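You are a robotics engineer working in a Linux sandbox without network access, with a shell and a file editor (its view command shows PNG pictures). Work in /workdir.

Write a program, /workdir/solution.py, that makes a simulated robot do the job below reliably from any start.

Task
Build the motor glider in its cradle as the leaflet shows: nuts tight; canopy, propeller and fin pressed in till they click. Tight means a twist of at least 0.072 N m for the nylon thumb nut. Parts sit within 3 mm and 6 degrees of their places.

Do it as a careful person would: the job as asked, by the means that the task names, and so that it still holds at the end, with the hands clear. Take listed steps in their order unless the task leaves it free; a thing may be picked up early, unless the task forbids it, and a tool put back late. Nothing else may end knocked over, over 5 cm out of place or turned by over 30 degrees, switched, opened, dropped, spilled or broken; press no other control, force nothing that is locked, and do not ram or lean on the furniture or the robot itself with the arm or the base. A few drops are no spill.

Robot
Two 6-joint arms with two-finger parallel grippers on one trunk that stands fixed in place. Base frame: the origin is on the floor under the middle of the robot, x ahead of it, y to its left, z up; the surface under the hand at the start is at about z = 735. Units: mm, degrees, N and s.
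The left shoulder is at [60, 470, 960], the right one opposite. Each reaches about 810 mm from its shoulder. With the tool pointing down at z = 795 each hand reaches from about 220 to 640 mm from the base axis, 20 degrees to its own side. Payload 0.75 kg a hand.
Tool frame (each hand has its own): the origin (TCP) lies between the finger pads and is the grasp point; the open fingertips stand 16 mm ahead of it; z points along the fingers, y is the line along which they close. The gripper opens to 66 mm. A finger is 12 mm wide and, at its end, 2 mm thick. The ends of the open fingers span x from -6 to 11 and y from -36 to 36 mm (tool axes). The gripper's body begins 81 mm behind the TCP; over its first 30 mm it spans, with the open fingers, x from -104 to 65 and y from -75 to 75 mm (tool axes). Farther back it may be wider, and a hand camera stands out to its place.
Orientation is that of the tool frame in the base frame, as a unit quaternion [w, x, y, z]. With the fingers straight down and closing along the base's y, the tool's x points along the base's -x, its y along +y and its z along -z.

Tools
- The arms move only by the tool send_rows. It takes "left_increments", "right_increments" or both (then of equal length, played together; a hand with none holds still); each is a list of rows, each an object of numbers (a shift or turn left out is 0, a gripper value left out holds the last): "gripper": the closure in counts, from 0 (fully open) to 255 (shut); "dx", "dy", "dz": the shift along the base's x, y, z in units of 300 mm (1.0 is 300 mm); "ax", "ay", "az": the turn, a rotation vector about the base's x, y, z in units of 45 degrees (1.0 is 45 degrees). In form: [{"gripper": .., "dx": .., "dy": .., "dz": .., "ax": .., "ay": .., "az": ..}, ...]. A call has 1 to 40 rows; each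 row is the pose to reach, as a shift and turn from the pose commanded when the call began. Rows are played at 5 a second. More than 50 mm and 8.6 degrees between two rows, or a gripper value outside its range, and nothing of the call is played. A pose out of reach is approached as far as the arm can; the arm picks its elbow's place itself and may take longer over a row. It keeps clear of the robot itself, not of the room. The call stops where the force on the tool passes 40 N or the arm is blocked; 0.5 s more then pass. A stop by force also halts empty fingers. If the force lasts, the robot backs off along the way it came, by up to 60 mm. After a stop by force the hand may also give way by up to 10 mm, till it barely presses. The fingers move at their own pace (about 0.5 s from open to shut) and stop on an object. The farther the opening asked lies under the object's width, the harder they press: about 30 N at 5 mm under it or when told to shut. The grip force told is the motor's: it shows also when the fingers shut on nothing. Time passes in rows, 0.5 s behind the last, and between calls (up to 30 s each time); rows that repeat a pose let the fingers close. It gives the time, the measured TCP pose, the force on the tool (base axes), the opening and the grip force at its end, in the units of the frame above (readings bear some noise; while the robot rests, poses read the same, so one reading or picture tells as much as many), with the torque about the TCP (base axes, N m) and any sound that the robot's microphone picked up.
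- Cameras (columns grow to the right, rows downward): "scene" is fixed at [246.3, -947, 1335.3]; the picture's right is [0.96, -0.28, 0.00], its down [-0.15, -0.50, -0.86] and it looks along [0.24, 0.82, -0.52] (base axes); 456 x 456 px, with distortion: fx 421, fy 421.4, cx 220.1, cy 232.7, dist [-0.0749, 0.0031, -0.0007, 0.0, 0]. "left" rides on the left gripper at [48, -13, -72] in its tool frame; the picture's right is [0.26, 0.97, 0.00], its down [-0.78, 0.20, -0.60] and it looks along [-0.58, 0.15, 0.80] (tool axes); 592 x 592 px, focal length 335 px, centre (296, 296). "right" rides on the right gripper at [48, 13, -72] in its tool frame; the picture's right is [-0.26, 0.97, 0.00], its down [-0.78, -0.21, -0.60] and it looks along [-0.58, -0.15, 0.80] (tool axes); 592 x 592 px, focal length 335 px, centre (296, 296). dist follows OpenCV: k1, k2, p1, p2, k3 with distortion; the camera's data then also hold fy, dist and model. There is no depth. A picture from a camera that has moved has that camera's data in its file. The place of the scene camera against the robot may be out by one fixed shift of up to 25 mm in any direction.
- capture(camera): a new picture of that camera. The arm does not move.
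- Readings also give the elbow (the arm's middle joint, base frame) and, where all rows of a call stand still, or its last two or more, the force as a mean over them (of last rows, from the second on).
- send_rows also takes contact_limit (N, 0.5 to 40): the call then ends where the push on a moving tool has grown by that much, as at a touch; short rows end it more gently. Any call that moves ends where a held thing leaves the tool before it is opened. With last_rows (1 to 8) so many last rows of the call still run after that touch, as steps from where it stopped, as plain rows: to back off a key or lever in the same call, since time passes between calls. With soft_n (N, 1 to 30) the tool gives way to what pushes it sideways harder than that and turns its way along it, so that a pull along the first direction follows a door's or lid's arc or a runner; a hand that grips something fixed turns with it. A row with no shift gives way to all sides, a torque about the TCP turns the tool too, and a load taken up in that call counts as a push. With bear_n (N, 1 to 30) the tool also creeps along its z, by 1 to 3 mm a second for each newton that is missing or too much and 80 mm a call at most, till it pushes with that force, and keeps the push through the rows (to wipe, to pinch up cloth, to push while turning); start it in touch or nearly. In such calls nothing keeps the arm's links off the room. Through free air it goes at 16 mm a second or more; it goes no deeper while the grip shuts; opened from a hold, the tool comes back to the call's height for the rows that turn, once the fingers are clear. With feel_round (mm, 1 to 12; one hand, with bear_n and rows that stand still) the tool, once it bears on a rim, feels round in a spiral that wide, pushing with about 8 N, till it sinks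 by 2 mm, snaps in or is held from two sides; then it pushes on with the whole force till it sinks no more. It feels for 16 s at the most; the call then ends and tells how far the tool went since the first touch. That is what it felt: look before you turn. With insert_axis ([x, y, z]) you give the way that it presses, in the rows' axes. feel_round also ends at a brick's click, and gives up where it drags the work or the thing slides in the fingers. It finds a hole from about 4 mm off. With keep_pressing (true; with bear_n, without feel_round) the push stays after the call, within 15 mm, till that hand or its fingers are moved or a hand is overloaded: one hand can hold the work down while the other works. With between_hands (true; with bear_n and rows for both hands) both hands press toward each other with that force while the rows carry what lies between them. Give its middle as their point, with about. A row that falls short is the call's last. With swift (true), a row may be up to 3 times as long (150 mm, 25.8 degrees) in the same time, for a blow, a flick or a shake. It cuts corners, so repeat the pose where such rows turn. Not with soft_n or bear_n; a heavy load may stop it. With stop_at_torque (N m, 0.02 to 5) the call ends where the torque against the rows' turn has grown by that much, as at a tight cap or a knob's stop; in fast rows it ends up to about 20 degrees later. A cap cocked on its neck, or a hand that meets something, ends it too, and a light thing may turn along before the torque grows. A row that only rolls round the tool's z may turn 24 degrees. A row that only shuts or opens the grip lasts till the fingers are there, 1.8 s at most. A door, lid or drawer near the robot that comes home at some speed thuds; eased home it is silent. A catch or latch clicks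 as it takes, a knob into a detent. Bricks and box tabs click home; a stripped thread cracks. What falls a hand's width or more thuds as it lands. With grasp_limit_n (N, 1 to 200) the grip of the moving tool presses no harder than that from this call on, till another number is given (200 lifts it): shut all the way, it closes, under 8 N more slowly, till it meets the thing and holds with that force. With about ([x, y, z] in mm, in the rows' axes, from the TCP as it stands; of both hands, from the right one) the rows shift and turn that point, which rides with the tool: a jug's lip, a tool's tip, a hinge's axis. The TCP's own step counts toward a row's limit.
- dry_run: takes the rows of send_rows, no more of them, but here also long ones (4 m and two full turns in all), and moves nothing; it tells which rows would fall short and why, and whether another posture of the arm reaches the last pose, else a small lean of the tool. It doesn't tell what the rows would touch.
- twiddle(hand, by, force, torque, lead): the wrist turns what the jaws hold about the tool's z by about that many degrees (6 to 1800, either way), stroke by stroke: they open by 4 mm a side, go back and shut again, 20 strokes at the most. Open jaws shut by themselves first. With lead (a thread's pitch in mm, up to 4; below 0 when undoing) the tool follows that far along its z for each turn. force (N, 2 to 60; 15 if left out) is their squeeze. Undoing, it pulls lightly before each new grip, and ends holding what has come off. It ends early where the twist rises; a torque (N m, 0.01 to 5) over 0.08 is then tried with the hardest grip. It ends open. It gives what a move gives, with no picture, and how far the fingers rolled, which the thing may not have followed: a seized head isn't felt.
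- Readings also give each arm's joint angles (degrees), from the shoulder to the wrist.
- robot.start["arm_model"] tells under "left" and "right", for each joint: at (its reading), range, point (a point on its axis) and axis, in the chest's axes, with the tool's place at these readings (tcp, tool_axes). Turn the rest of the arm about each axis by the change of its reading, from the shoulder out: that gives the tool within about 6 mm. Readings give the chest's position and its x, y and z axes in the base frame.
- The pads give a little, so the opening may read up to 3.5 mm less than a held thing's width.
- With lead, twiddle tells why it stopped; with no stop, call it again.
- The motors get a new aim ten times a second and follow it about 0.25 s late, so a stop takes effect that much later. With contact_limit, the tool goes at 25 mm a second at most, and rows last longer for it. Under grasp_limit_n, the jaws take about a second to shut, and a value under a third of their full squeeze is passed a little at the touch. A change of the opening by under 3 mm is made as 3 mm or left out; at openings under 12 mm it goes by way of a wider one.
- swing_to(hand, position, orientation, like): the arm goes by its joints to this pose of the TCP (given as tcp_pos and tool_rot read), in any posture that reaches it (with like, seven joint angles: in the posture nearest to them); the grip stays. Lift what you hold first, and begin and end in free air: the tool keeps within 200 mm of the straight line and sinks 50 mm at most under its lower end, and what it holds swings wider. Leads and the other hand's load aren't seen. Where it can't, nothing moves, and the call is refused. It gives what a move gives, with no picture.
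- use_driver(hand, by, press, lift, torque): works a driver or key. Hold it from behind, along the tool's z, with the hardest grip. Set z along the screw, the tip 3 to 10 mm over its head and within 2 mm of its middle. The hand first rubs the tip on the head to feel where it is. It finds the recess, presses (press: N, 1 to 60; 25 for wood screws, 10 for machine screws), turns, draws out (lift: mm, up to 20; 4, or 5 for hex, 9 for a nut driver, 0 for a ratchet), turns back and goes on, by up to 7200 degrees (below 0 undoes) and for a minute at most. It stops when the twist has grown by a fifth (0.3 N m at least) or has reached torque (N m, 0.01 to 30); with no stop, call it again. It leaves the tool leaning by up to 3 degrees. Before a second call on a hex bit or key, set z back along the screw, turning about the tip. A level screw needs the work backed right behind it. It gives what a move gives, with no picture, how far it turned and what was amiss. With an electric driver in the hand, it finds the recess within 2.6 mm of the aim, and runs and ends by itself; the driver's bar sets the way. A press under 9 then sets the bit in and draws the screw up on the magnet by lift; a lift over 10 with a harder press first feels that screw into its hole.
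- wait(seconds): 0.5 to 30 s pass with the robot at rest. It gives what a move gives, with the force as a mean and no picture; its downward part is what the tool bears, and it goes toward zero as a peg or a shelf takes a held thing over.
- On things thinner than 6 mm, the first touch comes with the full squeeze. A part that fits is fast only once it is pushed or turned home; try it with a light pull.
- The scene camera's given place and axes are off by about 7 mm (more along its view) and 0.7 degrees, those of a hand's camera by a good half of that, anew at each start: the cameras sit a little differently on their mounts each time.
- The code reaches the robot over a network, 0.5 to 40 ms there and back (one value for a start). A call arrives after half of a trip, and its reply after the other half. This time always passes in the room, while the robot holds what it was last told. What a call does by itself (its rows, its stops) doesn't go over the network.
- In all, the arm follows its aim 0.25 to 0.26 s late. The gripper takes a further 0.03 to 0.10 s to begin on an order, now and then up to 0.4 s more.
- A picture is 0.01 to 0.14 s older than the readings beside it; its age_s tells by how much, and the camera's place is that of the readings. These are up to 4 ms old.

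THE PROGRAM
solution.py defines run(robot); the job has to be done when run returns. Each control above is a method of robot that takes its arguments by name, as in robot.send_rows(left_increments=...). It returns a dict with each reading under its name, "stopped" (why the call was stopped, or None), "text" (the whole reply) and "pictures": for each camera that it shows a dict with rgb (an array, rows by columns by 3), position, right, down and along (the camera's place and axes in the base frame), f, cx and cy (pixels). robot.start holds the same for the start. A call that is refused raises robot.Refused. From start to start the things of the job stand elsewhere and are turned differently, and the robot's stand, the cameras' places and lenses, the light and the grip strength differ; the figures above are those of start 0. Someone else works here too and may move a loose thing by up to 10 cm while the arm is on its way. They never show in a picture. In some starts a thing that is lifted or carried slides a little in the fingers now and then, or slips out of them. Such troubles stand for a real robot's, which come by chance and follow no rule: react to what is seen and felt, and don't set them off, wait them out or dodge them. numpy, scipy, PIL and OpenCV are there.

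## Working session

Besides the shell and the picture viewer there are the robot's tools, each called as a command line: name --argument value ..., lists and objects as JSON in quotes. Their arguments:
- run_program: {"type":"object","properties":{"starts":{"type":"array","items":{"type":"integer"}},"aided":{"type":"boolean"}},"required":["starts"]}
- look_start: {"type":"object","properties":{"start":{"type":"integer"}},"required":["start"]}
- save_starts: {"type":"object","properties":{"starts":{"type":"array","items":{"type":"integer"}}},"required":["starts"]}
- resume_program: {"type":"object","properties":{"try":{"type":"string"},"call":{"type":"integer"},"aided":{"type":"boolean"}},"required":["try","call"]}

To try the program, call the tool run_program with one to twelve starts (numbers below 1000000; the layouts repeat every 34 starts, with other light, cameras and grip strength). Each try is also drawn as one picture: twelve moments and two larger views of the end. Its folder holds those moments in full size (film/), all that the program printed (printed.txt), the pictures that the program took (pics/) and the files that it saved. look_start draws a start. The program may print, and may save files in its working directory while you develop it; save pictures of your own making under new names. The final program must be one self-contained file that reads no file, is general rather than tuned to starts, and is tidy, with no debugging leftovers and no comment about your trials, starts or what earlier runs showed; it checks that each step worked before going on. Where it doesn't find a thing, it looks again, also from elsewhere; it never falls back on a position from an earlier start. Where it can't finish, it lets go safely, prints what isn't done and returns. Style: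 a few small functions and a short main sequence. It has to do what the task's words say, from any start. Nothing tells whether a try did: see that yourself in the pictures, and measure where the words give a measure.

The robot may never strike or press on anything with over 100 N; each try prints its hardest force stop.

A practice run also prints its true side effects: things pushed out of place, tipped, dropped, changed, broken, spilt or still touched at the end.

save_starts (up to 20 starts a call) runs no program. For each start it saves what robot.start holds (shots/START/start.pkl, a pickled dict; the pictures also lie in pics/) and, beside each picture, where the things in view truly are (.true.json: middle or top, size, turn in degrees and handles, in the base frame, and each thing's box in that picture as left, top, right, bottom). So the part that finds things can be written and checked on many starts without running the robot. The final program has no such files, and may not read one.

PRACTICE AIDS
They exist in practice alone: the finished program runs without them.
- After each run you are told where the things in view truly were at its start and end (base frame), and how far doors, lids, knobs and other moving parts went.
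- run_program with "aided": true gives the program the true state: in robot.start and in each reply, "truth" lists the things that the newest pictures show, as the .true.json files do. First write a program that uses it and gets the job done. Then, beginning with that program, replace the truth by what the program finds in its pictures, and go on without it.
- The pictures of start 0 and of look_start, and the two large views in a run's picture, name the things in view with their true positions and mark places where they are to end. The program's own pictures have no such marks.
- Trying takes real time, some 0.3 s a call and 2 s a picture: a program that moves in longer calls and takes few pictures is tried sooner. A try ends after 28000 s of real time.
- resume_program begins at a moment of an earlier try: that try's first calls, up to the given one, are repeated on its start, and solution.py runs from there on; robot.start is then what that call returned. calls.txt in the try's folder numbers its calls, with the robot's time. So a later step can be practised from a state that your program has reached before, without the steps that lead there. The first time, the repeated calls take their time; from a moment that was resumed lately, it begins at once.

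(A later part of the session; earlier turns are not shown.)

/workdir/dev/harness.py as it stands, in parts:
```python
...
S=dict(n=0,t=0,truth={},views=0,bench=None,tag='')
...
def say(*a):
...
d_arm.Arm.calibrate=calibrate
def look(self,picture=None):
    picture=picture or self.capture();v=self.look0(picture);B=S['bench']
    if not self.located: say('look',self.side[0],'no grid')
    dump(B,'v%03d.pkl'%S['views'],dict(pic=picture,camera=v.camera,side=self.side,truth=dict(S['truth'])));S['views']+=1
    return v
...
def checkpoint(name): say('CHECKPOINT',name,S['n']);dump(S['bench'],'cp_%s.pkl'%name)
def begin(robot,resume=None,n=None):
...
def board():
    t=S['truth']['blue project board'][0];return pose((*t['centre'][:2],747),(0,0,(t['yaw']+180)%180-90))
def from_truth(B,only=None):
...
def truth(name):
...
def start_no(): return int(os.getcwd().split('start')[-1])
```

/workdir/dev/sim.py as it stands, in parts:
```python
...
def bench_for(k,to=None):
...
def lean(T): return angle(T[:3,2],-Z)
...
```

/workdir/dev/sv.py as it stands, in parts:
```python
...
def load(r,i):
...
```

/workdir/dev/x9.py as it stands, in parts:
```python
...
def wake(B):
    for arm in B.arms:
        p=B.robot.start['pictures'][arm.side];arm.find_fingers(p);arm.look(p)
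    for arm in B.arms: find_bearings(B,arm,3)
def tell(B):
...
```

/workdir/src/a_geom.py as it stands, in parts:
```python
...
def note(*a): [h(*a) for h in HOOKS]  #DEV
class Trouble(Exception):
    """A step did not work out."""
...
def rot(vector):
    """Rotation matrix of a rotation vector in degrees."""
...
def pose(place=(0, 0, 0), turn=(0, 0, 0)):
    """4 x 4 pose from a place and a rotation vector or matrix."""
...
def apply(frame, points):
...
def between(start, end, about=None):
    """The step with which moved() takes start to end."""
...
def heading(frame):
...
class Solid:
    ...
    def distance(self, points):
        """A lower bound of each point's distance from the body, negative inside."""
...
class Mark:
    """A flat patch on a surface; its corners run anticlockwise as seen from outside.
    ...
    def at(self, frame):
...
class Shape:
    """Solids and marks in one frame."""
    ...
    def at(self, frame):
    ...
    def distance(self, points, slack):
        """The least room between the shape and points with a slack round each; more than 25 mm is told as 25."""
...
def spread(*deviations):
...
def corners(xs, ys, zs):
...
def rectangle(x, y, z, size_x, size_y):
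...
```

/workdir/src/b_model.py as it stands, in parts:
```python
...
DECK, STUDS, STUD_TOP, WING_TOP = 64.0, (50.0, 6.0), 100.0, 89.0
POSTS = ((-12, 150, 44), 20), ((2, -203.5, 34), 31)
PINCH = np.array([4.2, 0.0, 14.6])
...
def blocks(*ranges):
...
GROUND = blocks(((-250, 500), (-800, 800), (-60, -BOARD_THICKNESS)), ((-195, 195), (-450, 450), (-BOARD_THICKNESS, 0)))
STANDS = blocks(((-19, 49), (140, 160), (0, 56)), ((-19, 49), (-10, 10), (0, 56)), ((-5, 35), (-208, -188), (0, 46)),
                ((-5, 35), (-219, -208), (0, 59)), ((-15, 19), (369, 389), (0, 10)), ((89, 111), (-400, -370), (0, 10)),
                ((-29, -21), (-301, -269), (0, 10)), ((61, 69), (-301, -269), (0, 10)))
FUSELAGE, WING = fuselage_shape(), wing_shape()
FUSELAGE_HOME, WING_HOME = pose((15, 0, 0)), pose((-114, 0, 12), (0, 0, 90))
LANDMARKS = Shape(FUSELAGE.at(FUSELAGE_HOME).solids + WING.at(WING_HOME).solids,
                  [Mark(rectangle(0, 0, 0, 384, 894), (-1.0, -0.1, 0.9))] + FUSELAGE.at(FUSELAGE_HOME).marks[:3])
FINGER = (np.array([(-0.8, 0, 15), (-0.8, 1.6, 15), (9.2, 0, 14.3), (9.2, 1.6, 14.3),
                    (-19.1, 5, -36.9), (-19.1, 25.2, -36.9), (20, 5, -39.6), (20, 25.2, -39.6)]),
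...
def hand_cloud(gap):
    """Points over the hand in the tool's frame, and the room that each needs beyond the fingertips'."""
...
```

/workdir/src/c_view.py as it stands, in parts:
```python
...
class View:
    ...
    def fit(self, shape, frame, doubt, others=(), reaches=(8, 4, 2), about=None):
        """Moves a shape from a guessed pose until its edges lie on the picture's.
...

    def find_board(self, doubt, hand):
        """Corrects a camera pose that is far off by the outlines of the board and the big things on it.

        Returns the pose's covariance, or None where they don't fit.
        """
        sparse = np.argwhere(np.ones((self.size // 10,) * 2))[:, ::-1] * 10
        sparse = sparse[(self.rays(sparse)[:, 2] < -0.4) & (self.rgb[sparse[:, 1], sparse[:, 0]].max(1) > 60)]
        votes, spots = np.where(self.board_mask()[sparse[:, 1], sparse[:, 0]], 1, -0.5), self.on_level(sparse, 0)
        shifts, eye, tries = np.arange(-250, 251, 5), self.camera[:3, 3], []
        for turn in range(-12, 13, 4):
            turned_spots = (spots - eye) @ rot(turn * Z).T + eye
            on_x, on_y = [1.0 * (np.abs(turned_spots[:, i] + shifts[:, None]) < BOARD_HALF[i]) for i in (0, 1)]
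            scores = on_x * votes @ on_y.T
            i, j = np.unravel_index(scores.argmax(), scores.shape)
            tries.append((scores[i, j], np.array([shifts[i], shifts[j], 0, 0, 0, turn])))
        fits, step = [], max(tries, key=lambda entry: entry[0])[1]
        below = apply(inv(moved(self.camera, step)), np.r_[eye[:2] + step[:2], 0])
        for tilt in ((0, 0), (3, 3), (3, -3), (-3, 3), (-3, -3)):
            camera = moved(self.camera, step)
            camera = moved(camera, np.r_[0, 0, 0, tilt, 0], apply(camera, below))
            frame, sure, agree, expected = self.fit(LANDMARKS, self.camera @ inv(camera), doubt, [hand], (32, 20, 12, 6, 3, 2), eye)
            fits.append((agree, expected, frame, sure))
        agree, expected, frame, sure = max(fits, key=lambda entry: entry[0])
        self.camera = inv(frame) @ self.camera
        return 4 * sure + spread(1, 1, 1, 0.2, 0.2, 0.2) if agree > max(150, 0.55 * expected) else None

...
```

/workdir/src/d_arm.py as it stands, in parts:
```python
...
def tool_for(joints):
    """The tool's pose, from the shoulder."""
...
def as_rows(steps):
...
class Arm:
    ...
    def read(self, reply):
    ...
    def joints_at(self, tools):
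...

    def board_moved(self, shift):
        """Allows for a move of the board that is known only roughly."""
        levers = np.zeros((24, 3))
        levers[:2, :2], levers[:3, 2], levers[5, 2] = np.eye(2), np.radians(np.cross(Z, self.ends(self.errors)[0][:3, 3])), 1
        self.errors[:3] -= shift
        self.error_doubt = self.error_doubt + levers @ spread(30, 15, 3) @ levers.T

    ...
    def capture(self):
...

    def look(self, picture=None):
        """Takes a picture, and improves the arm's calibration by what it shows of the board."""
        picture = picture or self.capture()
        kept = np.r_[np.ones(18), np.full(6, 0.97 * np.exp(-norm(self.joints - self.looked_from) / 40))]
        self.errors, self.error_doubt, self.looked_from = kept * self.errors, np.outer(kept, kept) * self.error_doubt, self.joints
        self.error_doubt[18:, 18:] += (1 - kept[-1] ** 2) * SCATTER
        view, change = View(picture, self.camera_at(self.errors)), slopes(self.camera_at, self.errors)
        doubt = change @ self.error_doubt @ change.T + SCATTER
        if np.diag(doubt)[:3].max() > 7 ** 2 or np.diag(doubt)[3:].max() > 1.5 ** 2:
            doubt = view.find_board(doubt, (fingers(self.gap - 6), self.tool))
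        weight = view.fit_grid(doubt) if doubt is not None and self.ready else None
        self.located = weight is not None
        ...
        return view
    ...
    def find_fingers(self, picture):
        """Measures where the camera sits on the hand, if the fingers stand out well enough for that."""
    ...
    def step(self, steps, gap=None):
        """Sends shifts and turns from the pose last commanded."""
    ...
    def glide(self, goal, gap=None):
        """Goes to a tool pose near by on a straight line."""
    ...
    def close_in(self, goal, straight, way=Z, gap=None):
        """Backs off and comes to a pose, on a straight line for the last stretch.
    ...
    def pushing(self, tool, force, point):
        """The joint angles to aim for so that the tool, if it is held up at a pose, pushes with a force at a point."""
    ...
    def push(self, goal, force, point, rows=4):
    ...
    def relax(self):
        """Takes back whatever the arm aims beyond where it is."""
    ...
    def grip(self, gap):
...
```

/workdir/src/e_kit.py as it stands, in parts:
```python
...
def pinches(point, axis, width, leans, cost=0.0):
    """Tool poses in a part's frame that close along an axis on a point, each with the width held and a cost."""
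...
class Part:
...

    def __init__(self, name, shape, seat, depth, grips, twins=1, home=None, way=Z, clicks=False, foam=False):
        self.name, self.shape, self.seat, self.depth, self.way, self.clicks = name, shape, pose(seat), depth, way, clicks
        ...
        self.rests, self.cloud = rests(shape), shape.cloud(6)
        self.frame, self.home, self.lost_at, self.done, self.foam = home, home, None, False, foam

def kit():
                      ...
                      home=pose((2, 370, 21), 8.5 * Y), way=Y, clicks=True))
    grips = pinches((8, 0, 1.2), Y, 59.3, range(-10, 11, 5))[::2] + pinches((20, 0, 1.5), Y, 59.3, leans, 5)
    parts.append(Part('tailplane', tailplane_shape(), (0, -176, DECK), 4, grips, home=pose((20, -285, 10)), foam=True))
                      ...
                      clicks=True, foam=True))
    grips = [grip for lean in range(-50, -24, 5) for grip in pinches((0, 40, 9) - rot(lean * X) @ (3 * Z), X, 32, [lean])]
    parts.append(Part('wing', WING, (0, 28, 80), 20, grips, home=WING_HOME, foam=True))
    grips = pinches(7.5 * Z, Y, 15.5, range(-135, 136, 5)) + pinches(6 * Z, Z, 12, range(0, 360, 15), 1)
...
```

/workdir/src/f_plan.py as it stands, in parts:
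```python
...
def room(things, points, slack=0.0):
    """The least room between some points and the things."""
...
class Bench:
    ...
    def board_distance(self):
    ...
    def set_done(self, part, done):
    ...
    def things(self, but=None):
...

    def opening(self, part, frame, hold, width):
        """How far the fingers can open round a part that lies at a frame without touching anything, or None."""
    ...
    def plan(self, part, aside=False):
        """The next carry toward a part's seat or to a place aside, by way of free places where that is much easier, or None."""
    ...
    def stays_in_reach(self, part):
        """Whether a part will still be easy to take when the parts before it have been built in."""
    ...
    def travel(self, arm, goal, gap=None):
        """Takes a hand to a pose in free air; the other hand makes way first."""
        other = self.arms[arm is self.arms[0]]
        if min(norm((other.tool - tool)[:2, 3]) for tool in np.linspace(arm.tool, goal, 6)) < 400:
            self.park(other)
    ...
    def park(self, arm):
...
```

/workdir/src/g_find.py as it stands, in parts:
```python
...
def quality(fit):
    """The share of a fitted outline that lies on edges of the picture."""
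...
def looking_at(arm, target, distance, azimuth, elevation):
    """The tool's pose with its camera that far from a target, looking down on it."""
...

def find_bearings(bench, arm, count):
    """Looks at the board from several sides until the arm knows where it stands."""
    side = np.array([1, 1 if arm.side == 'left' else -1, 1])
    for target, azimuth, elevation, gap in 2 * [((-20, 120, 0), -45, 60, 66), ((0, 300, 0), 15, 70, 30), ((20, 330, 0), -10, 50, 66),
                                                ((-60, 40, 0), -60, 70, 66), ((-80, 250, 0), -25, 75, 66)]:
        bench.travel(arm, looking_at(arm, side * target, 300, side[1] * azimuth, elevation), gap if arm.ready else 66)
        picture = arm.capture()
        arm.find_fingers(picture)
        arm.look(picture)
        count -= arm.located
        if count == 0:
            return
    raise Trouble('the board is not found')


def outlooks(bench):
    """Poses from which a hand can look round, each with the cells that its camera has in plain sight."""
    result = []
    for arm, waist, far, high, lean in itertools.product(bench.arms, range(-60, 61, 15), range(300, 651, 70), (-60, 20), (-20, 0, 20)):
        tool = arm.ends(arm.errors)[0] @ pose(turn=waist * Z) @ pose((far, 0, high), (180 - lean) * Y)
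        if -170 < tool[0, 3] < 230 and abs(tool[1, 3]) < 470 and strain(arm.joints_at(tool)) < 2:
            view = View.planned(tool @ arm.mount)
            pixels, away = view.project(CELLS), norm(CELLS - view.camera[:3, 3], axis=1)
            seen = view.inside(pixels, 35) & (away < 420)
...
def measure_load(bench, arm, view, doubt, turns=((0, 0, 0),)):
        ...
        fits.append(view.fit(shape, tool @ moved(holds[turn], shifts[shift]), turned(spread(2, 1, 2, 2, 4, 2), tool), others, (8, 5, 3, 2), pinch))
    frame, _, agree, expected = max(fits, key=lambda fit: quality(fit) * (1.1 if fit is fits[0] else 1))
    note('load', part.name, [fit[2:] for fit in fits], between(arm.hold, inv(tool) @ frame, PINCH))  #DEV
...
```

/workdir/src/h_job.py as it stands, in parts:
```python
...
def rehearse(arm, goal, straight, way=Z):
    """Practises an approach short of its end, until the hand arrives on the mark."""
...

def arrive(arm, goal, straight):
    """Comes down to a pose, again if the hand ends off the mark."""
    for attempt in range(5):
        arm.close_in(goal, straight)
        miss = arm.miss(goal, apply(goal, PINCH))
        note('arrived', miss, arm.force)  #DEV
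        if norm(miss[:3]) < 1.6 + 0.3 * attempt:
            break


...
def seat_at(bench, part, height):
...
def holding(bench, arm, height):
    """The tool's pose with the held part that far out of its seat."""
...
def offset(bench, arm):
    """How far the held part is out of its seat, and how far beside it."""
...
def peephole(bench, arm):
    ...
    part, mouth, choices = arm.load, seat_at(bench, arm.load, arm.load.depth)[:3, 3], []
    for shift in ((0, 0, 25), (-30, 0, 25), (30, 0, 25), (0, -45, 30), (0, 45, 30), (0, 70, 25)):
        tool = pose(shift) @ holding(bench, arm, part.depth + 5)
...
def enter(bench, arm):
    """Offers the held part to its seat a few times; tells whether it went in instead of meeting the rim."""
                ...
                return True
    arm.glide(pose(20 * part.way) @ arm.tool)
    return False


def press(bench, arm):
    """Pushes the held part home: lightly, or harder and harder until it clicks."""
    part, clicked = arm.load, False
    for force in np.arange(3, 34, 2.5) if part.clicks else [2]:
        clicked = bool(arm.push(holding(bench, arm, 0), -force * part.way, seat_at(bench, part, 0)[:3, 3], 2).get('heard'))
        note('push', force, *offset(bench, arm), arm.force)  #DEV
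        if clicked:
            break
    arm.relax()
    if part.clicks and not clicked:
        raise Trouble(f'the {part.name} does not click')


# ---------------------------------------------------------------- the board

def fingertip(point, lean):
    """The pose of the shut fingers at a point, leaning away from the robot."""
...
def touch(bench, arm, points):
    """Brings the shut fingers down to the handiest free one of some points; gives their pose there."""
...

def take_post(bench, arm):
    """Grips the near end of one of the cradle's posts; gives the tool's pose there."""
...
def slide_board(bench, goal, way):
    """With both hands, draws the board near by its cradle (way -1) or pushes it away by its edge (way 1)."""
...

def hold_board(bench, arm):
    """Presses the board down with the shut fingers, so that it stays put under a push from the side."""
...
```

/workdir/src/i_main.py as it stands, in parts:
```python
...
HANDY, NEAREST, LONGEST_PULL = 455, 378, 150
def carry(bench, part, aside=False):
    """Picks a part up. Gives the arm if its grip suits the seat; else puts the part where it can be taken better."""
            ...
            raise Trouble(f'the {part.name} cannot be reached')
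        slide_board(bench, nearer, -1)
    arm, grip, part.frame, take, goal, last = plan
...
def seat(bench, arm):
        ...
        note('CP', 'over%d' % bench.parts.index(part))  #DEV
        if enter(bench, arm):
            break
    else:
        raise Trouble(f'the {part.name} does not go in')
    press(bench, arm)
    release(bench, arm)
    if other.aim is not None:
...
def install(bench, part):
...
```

View /workdir/start0/pics/000_scene.png

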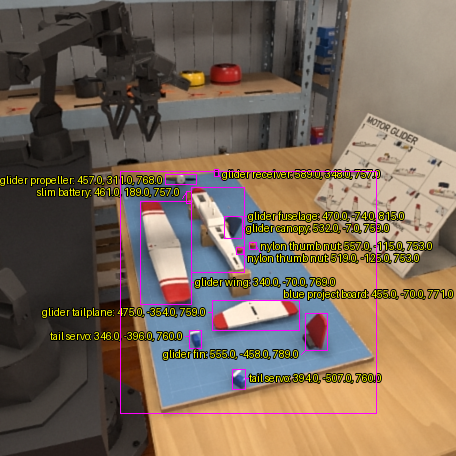

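```bash
cd /workdir; cp -r src src_bak4; python - <<'E'
import re
def sub(f,a,b,n=1):
    s=open(f).read();assert a in s,(f,a);open(f,'w').write(s.replace(a,b) if n==0 else s.replace(a,b,n))
sub('src/b_model.py',"POSTS = ((-12, 150, 44), 20), ((2, -203.5, 34), 31)","POST, POST_WIDTH = np.array([-13.0, 0.0, 38.0]), 20")
sub('src/b_model.py',"""STANDS = blocks(((-19, 49), (140, 160), (0, 56)), ((-19, 49), (-10, 10), (0, 56)), ((-5, 35), (-208, -188), (0, 46)),
                ((-5, 35), (-219, -208), (0, 59)),""","""STANDS = blocks(((-19, 49), (135, 155), (0, 56)), ((-19, 49), (-10, 10), (0, 56)), ((-5, 35), (-205, -185), (0, 46)),
                ((-5, 35), (-220, -208), (0, 59)),""")
s=open('src/h_job.py').read()
a=s.index('def take_post');b=s.index('def hold_board')
s=s[:a]+'''def haul(bench, arms, stroke, force):
    """Slides the board along x with the hands that bear on it, each giving that force, and finds it again."""
    starts, rows = [arm.tool for arm in arms], {}
    shares = (1 - np.cos(np.pi * np.clip(np.arange(-4, 36) / 28, 0, 1))) / 2
    efforts = np.interp(np.arange(40), (-1, 4, 32, 37), (0, force, force, 0))
    for arm, start in zip(arms, starts):
        path = [pose(share * stroke * X) @ start for share in shares]
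        aims = [arm.pushing(tool, effort * X, apply(tool, PINCH)) for tool, effort in zip(path, efforts)]
        rows[arm.side + '_increments'] = as_rows([between(tool_for(arm.joints), tool_for(aim)) for aim in aims])
    reply = bench.robot.send_rows(**rows)
    for arm in arms:
        arm.read(reply)
    shift = np.mean([(arm.tool - start)[:3, 3] for arm, start in zip(arms, starts)], 0) * (1, 1, 0)
    note('stroke', [between(start, arm.tool) for arm, start in zip(arms, starts)], arms[0].force)  #DEV
    for arm in bench.arms:
        arm.board_moved(shift)
    for arm in arms:
        arm.grip(arm.gap + 25 * (stroke < 0))
        arm.glide(pose((-30, 0, 45)) @ arm.tool)
    for part in bench.parts:
        if part.frame is not None and apply(part.frame, part.cloud)[:, 2].min() < -3:
            part.frame, part.lost_at = None, part.frame[:3, 3] - shift
    for arm in bench.arms:
        find_bearings(bench, arm, 1)
    note('board', [arm.board[:3, 3] for arm in bench.arms], [heading(arm.board) for arm in bench.arms])  #DEV


def draw_board(bench, distance):
    """Draws the board nearer by the cradle's middle post."""
    tool = fingertip(POST, 40)
    arm, way = min(bench.arms, key=lambda arm: -arm.joints_at(tool)[2]), -tool[:3, 2]
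    for attempt in range(3):
        if bench.board_distance() < distance + 15:
            return
        bench.travel(arm, pose(50 * way + 15 * Z) @ tool, POST_WIDTH + 24)
        arm.look()
        rehearse(arm, pose(25 * way) @ tool, 12, way)
        arrive(arm, tool, 25, way)
        arm.grip(0)
        note('post', arm.side, arm.gap, arm.miss(tool, POST))  #DEV
        if abs(arm.gap - POST_WIDTH) < 4:
            haul(bench, [arm], distance - bench.board_distance(), -11)
        else:
            arm.glide(pose(45 * way) @ arm.tool, POST_WIDTH + 24)


def return_board(bench):
    """Pushes the board back by its near edge, with both hands."""
    for attempt in range(3):
        if bench.board_distance() > bench.board_home - 15:
            return
        for arm in bench.arms:
            bench.park(arm)
        for arm, side in zip(bench.arms, (1, -1)):
            touch(bench, arm, corners([-208], side * np.arange(240, 421, 30), [-8]))
        haul(bench, bench.arms, bench.board_home - bench.board_distance() + 6, 6)


'''+s[b:]
s=s.replace('''def arrive(arm, goal, straight):
    """Comes down to a pose, again if the hand ends off the mark."""
    for attempt in range(5):
        arm.close_in(goal, straight)
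        miss = arm.miss(goal, apply(goal, PINCH))
        note('arrived', miss, arm.force)  #DEV
        if norm(miss[:3]) < 1.6 + 0.3 * attempt:
            break
''','''def arrive(arm, goal, straight, way=Z):
    """Comes to a pose, again if the hand ends off the mark."""
    for attempt in range(6):
        arm.close_in(goal, straight, way)
        miss = arm.miss(goal, apply(goal, PINCH))
        note('arrived', miss, arm.force)  #DEV
        if norm(miss[:3]) < 1.6 + 0.4 * attempt:
            return
    raise Trouble('the hand does not get there')
''')
s=s.replace("(0, 70, 25)):","(0, 70, 25), (-65, 0, 25), (65, 0, 25)):")
a=s.index('def press');b=s.index('# ---------------------------------------------------------------- the board')
s=s[:a]+'''def press(bench, arm):
    """Pushes the held part home, lightly or harder and harder until it clicks; tells whether it got there."""
    part, allowance, clicked = arm.load, np.zeros(3), False
    for force in np.arange(3, 27, 2.5) if part.clicks else [2]:
        clicked = bool(arm.push(pose(allowance) @ holding(bench, arm, 0), -force * part.way, seat_at(bench, part, 0)[:3, 3], 2).get('heard'))
        out, aside = offset(bench, arm)
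        allowance -= 0.7 * aside
        note('push', force, out, aside, arm.force)  #DEV
        if clicked or norm(aside) > 5:
            break
    arm.relax()
    return clicked if part.clicks else out < 2


'''+s[b:]
open('src/h_job.py','w').write(s)
sub('src/f_plan.py',"if min(norm((other.tool","if other.aim is None and min(norm((other.tool")
sub('src/i_main.py',"slide_board(bench, nearer, -1)","draw_board(bench, nearer)")
sub('src/i_main.py',"""        if enter(bench, arm):
            break
    else:
        raise Trouble(f'the {part.name} does not go in')
    press(bench, arm)
""","""        if enter(bench, arm) and press(bench, arm):
            break
        arm.glide(pose((part.depth + 10) * part.way) @ arm.tool)
    else:
        raise Trouble(f'the {part.name} does not go in')
""")
sub('src/h_job.py',"""    arm.glide(pose(20 * part.way) @ arm.tool)
    return False""","    return False")
sub('src/g_find.py',"""    frame, _, agree, expected = max(fits, key=lambda fit: quality(fit) * (1.1 if fit is fits[0] else 1))""",
"""    frame, _, agree, expected = fits[-1] if quality(fits[-1]) > max(0.6, quality(fits[0]) + 0.15) else fits[0]""")
sub('src/e_kit.py',"""    grips = [grip for lean in range(-50, -24, 5) for grip in pinches((0, 40, 9) - rot(lean * X) @ (3 * Z), X, 32, [lean])]
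""","""    grips = [grip for lean in range(-10, 31, 5) for grip in pinches((0, -33, 3.4 + abs(lean - 9) / 14), X, 32, [lean])]
""")
sub('src/e_kit.py',"pinches((8, 0, 1.2), Y, 59.3","pinches((12, 0, 1.2), Y, 59.3")
E
cd dev; cat > t9.py <<'E'
from sim import *
B,b=bench_for(0);w=B.parts[8]
for g in w.grips[::2]:
    print(int(lean(g)),np.round(min(s.distance(apply(g,hand_cloud(40)[0])).min() for s in WING.solids),1),end='; ')
print()
for k in (0,3,8,25,1,7):
    B,b=bench_for(k,455);w=B.parts[8]
    for p in B.parts[:8]: B.set_done(p,True)
    pl=B.plan(w);arm,g,a,K,e,last=pl
    print(k,b,arm.side,g,last,lean(a@K),arm.joints_at(a@K).round(),arm.joints_at(e@w.grips[g]).round())
    B,b=bench_for(k);t=fingertip(POST,40)
    print('   post',[a.joints_at(t).round() for a in B.arms],room(B.things()[2:],apply(t,hand_cloud(44)[0])))
E
python t9.py; cd ..; W=200 dev/lg 041_start18 400 | head -5; head -30 runs/041_start18/log.txt | cut -c1-170
```

```text
9 1.1; 4 1.2; 0 1.3; 4 1.3; 9 0.6; 14 0.6; 19 0.5; 25 0.4; 29 0.4; 
0 [455. -70.] right 4 True 0.0 [51. 45. 76.  0. 59. 51.] [ 44.  51.  49.   0.  79. 134.]
   post [array([-65.,  68.,  34.,  40.,  65., -79.]), array([ 58.,  41.,  89., -56.,  41., 100.])] 3.3245139431192747
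3 [555. -20.] right 8 True 9.999999999999975 [52. 59. 49.  8. 79. 50.] [ 45.  54.  44.   7.  74. 133.]
   post [array([-55.,  72.,  26.,  37.,  62., -67.]), array([ 52.,  60.,  52., -42.,  50.,  75.])] 3.3245139431192747
8 [555.  80.] left 3 True 4.999999999999992 [-53.  41.  84.   5.  52. 124.] [ -42.   48.   56.   -4.   73. -131.]
   post [array([-48.,  50.,  72.,  48.,  40., -81.]), array([ 58.,  79.,  11., -36.,  69.,  65.])] 3.3245139431192747
25 [555.  30.] left 1 True 9.999999999999975 [-58.  46.  74.  10.  55. 116.] [ -45.   54.   44.   -7.   75. -133.]
   post [array([-52.,  58.,  56.,  43.,  48., -76.]), array([ 55.,  80.,  11., -35.,  68.,  62.])] 3.3245139431192747
1 [505. -70.] right 4 True 0.0 [51. 45. 76.  0. 59. 51.] [ 44.  51.  49.   0.  79. 134.]
   post [array([-61.,  80.,  11.,  36.,  71., -68.]), array([ 53.,  45.,  81., -53.,  40.,  91.])] 3.3245139431192747
7 [505. -20.] right 8 True 9.999999999999975 [52. 59. 49.  8. 79. 50.] [ 45.  54.  44.   7.  74. 133.]
   post [array([-59.,  61.,  49.,  42.,  55., -79.]), array([ 57.,  53.,  65., -47.,  48.,  85.])] 3.3245139431192747
0 v0 look r no grid
13 v7 CHECKPOINT seen 13
13 v7 board [([504.28, -70.61, 749.54]), ([501.85, -14.37, 746.75])] [(-0.05761914995999805), (0.2844552688542175)]
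16 v8 rehearsed [ 1.74 2.71 0.4 -0.44 -0.15 0.64]
17 v8 rehearsed [ 0.1 -1.51 2.03 -0.17 -0.29 -0.23]
0 0s v-1 fingers 231 233 [-1.82 -6.64 3.27 0.17 -0.36 0.02]
0 0s v-1 look l new [18.64 75.75 4.29 -0.15 1.32 -2.8 ] res [ 0.24 0.79 0.08 -0.1 0.03 -0.02]
0 0s v0 fingers 222 233 [-1.89 2.06 2.54 0.2 -0.24 0.04]
0 0s v0 look r no grid
3 7s v1 fingers 233 233 [ 0.01 -0.01 -0.03 0.05 -0. 0.01]
3 7s v1 look l new [-0.94 0.49 -4.3 0.02 0.05 -0.16] res [ 0.03 -0.01 -0.01 0. 0.01 -0. ]
5 10s v2 fingers 215 222 [-0.03 -0.03 0.1 -0.05 -0.05 0.03]
5 10s v2 look l new [-0.81 0.32 -0.67 -0.06 -0.21 0.04] res [-0.1 0.04 -0.03 -0.01 -0.02 0. ]
7 12s v3 fingers 233 233 [ 0.02 0.04 -0.06 0.02 0.04 -0.02]
7 12s v3 look l new [ 0.08 -0.68 -0.93 0.09 0.04 0.05] res [ 0.04 -0.15 0. 0.03 0.01 0.01]
9 15s v4 fingers 227 233 [ 0.01 0.03 0.07 -0.04 0.03 0.04]
9 15s v4 look r new [13.61 19.83 -0.98 1.72 1.25 -3.01] res [ 0.03 -0.02 0.01 0. 0.01 -0. ]
11 18s v5 fingers 194 219 [ 0.05 0.03 -0.05 0.11 -0.07 -0.05]
11 18s v5 look r new [-0.08 -0.57 0.51 0.33 -0.02 -0.16] res [-0.01 -0.21 -0.01 0.04 -0. -0. ]
13 21s v6 fingers 233 233 [-0.05 -0.04 0.06 -0.03 0.04 0.06]
13 21s v6 look r new [-0.65 0.74 -0.14 -0. -0.05 -0.1 ] res [-0.18 0.11 -0.03 -0.02 -0.04 -0. ]
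13 21s v7 CHECKPOINT seen 13
13 21s v7 board [array([504.28, -70.61, 749.54]), array([501.85, -14.37, 746.75])] [np.float64(-0.05761914995999805), np.float64(0.2844552688542175)]
15 24s v7 look l new [ 1.81 0.75 -0.06 0.09 -0.06 -0.07] res [ 0.05 0.04 0.05 -0.01 0.02 -0.01]
16 27s v8 rehearsed [ 1.74 2.71 0.4 -0.44 -0.15 0.64]
17 30s v8 rehearsed [ 0.1 -1.51 2.03 -0.17 -0.29 -0.23]
18 33s v8 rehearsed [ 0.55 -0.16 1.27 -0.03 0.09 0.05]
19 38s v8 arrived [ 3.59 -0.11 11.16 -0.42 -0.95 0.32] [-2.6 4.8 8.6]
20 42s v8 arrived [ -4.08 0.38 -10.47 0.37 0.72 -0.42] [-0.2 0.8 1. ]
21 47s v8 arrived [ 0.29 -0.88 -1.06 0.09 0.27 0.1 ] [-0.9 1.3 0.9]
22 48s v8 post 19.90 20 [-0.03 -4.73 -0.72 -0.34 -0.12 -0.39]
25 57s v8 look r no grid
26 60s v9 rehearsed [-0.19 2.75 3.82 -0.17 -0.16 -0.22]
27 63s v9 rehearsed [-0.59 0.29 0.73 0.15 -0.18 0.21]
28 67s v9 arrived [ 7.1 3.85 22.17 0.92 -2.22 -0.19] [-12.1 -7.5 22.2]
```

```bash
cd /workdir; python - <<'E'
def sub(f,a,b,n=1):
    s=open(f).read();assert a in s,(f,a);open(f,'w').write(s.replace(a,b) if n==0 else s.replace(a,b,n))
s=open('src/b_model.py').read();a=s.index('LANDMARKS =');b=s.index('FINGER = ')
open('src/b_model.py','w').write(s[:a]+"MAT = Mark(rectangle(0, 0, 0, 384, 894), (-1.0, -0.1, 0.9))\n"+s[b:])
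sub('src/c_view.py','def find_board(self, doubt, hand):','def find_board(self, landmarks, doubt, hand):')
sub('src/c_view.py','self.fit(LANDMARKS,','self.fit(landmarks,')
sub('src/d_arm.py','def look(self, picture=None):','def look(self, picture=None, landmarks=None):')
sub('src/d_arm.py','''        if np.diag(doubt)[:3].max() > 7 ** 2 or np.diag(doubt)[3:].max() > 1.5 ** 2:
            doubt = view.find_board(doubt,''','''        if landmarks and (np.diag(doubt)[:3].max() > 7 ** 2 or np.diag(doubt)[3:].max() > 1.5 ** 2):
            doubt = view.find_board(landmarks, doubt,''')
sub('src/f_plan.py','''    def opening(self''','''    def landmarks(self):
        """The big things by which the board is known."""
        shapes = [shape.at(frame) for shape, frame in self.things() if shape is self.glider or shape is WING]
        return Shape([solid for shape in shapes for solid in shape.solids], [MAT] + shapes[0].marks[:3])

    def opening(self''')
s=open('src/g_find.py').read();a=s.index('def find_bearings');b=s.index('def outlooks')
open('src/g_find.py','w').write(s[:a]+'''def find_bearings(bench, arm, count):
    """Looks at the board from several sides until the arm knows where it stands, and on which of the grid's squares."""
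    side, landmarks, votes = np.array([1, 1 if arm.side == 'left' else -1, 1]), bench.landmarks(), []
    for target, azimuth, elevation, gap in 2 * [((-20, 120, 0), -45, 60, 66), ((0, 300, 0), 15, 70, 30), ((20, 330, 0), -10, 50, 66),
                                                ((-60, 40, 0), -60, 70, 66), ((-80, 250, 0), -25, 75, 66)]:
        bench.travel(arm, looking_at(arm, side * target, 300, side[1] * azimuth, elevation), gap if arm.ready else 66)
        picture = arm.capture()
        arm.find_fingers(picture)
        view = arm.look(picture, landmarks)
        if arm.located:
            votes.append([view.fit(landmarks, pose(shift), spread(1, 1, 0.1, 0.1, 0.1, 0.1), [arm.hand], (4, 2))[2] for shift in SQUARES])
            note('squares', votes[-1])  #DEV
        if len(votes) >= count:
            best, second = np.argsort(np.sum(votes, 0))[:-3:-1]
            if best == 0 and np.sum(votes, 0)[best] > np.sum(votes, 0)[second] + 30:
                return
            if best != 0:
                arm.board_moved(SQUARES[best], 0.1)
                votes = []
    raise Trouble('the board is not found')


'''+s[b:])
sub('src/g_find.py',"[3])\n","[3])\nSQUARES = 49.5 * np.array([0 * X, X, -X, Y, -Y])\n")
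sub('src/d_arm.py','''    def board_moved(self, shift):
        """Allows for a move of the board that is known only roughly."""''','''    def board_moved(self, shift, roughness=1.0):
        """Allows for a move of the board that is known only roughly."""''')
sub('src/d_arm.py',"levers @ spread(30, 15, 3) @ levers.T","levers @ spread(*roughness * np.array([20, 15, 3])) @ levers.T")
sub('dev/harness.py',"def look(self,picture=None):\n    picture=picture or self.capture();v=self.look0(picture)","def look(self,picture=None,landmarks=None):\n    picture=picture or self.capture();v=self.look0(picture,landmarks)")
sub('dev/x9.py',"arm.look(p)","arm.look(p,B.landmarks())")
E
cd dev; cat > t9.py <<'E'
from sv import *
for r in('041_start18','041_start9'):
  for i in range(1,8):
    B,arm,v,d=load(r,i);L=B.landmarks();t=time.time()
    print(r,i,d['side'],[v.fit(L, pose(shift), spread(1, 1, 0.1, 0.1, 0.1, 0.1), [arm.hand], (4, 2))[2:] for shift in SQUARES],round(time.time()-t,2))
E
python t9.py
```

```text
041_start18 1 right [(62, 426), (6, 382), (9, 473), (50, 408), (53, 445)] 0.1
041_start18 2 left [(358, 368), (11, 391), (8, 303), (156, 404), (166, 354)] 0.09
041_start18 3 left [(226, 230), (39, 256), (51, 216), (64, 254), (48, 192)] 0.1
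041_start18 4 left [(185, 197), (60, 219), (99, 176), (58, 250), (51, 155)] 0.08
041_start18 5 right [(144, 344), (1, 356), (50, 274), (130, 286), (370, 376)] 0.09
041_start18 6 right [(91, 234), (3, 261), (0, 205), (45, 192), (252, 264)] 0.08
041_start18 7 right [(55, 210), (2, 216), (2, 196), (42, 148), (210, 234)] 0.08
041_start9 1 right [(21, 416), (14, 361), (22, 457), (20, 389), (65, 436)] 0.09
041_start9 2 left [(331, 338), (4, 357), (8, 290), (152, 389), (153, 323)] 0.1
041_start9 3 left [(245, 251), (54, 265), (73, 227), (58, 271), (44, 208)] 0.09
041_start9 4 left [(194, 203), (77, 227), (127, 192), (46, 236), (39, 144)] 0.08
041_start9 5 right [(7, 329), (29, 379), (18, 281), (4, 336), (9, 397)] 0.09
041_start9 6 right [(244, 259), (30, 196), (39, 251), (96, 245), (125, 283)] 0.09
041_start9 7 right [(194, 216), (79, 219), (127, 196), (44, 153), (46, 251)] 0.08
```

```bash
cd /workdir; python - <<'E'
def sub(f,a,b,n=1):
    s=open(f).read();assert a in s,(f,a);open(f,'w').write(s.replace(a,b) if n==0 else s.replace(a,b,n))
sub('src/c_view.py','0.55 * expected) else None','0.7 * expected) else None')
sub('src/h_job.py',"""    arm.grip(0)
    arm.step([np.zeros(6)] * 2, 0)
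""","""    arm.grip(part.clasp)
    arm.step([np.zeros(6)] * 2, part.clasp)
""")
sub('src/e_kit.py',"clicks=False, foam=False):","clicks=False, foam=False, clasp=0):")
sub('src/e_kit.py',"self.done, self.foam = home, home, None, False, foam","self.done, self.foam, self.clasp = home, home, None, False, foam, clasp")
E
cat > dev/x10.py <<'E'
from harness import *
import i_main,h_job
from i_main import *
from x9 import wake,tell
def search(B,parts):
    B.robot.capture(camera='scene');from_truth(B)
i_main.search=search
def tr(B,*names):
    B.robot.capture(camera='scene');say('TR',[(n,t[0].round(1).tolist(),round(t[1],1),t[2],t[3].tolist()) for n in names for t in truth(n)])
def release(bench,arm):
    part=arm.load;tr(bench,'fuselage',part.name);arm.look()
    part.frame, arm.load = arm.tool @ arm.hold, None
    arm.grip(bench.opening(part, part.frame, inv(arm.hold), arm.width) or arm.width + 7)
    tr(bench,'fuselage',part.name);arm.look();say('pinch',apply(arm.tool,PINCH),arm.gap)
    arm.glide(pose(35 * Z) @ arm.tool);tr(bench,'fuselage',part.name)
i_main.release=release
TP={34:(12,0),40:(12,47),54:(8,47),57:(16,47)}
PLAN={34:(6,7),40:(6,7),54:(6,7),57:(6,7),68:(4,5),74:(4,5),88:(4,5),37:(8,9),42:(8,10),59:(8,),43:(2,3),35:(0,1)}
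def run(robot):
    k=start_no();R,B=begin(robot)
    if k in TP:
        p=B.parts[6];p.clasp=TP[k][1];p.grips[:5,0,3]+=TP[k][0]-12
    try:
        wake(B);B.board_home=B.board_distance();checkpoint('seen');tell(B)
        draw_board(B,HANDY);checkpoint('pulled');S['truth'].clear();search(B,0);say(S['truth']['blue project board'][0]);tell(B)
        for i in PLAN[k]:
            if i==8:
                for nut in B.parts[9:]:
                    for _ in range(3):
                        if B.parts.index(nut) in PLAN[k] and not B.stays_in_reach(nut): carry(B,nut,True)
            install(B,B.parts[i]);tell(B)
        return_board(B);tell(B);say(S['truth']['blue project board'][0])
    except Trouble as t: say('TROUBLE',t);print('TROUBLE',t)
E
sed -i 's/from x[0-9]* import/from x10 import/' solution.py; cat solution.py; cd dev; python -c "import x10"
```

```text
import sys;sys.path[:0]=['/workdir/src','/workdir/dev'];sys.dont_write_bytecode=True
from x10 import run
```

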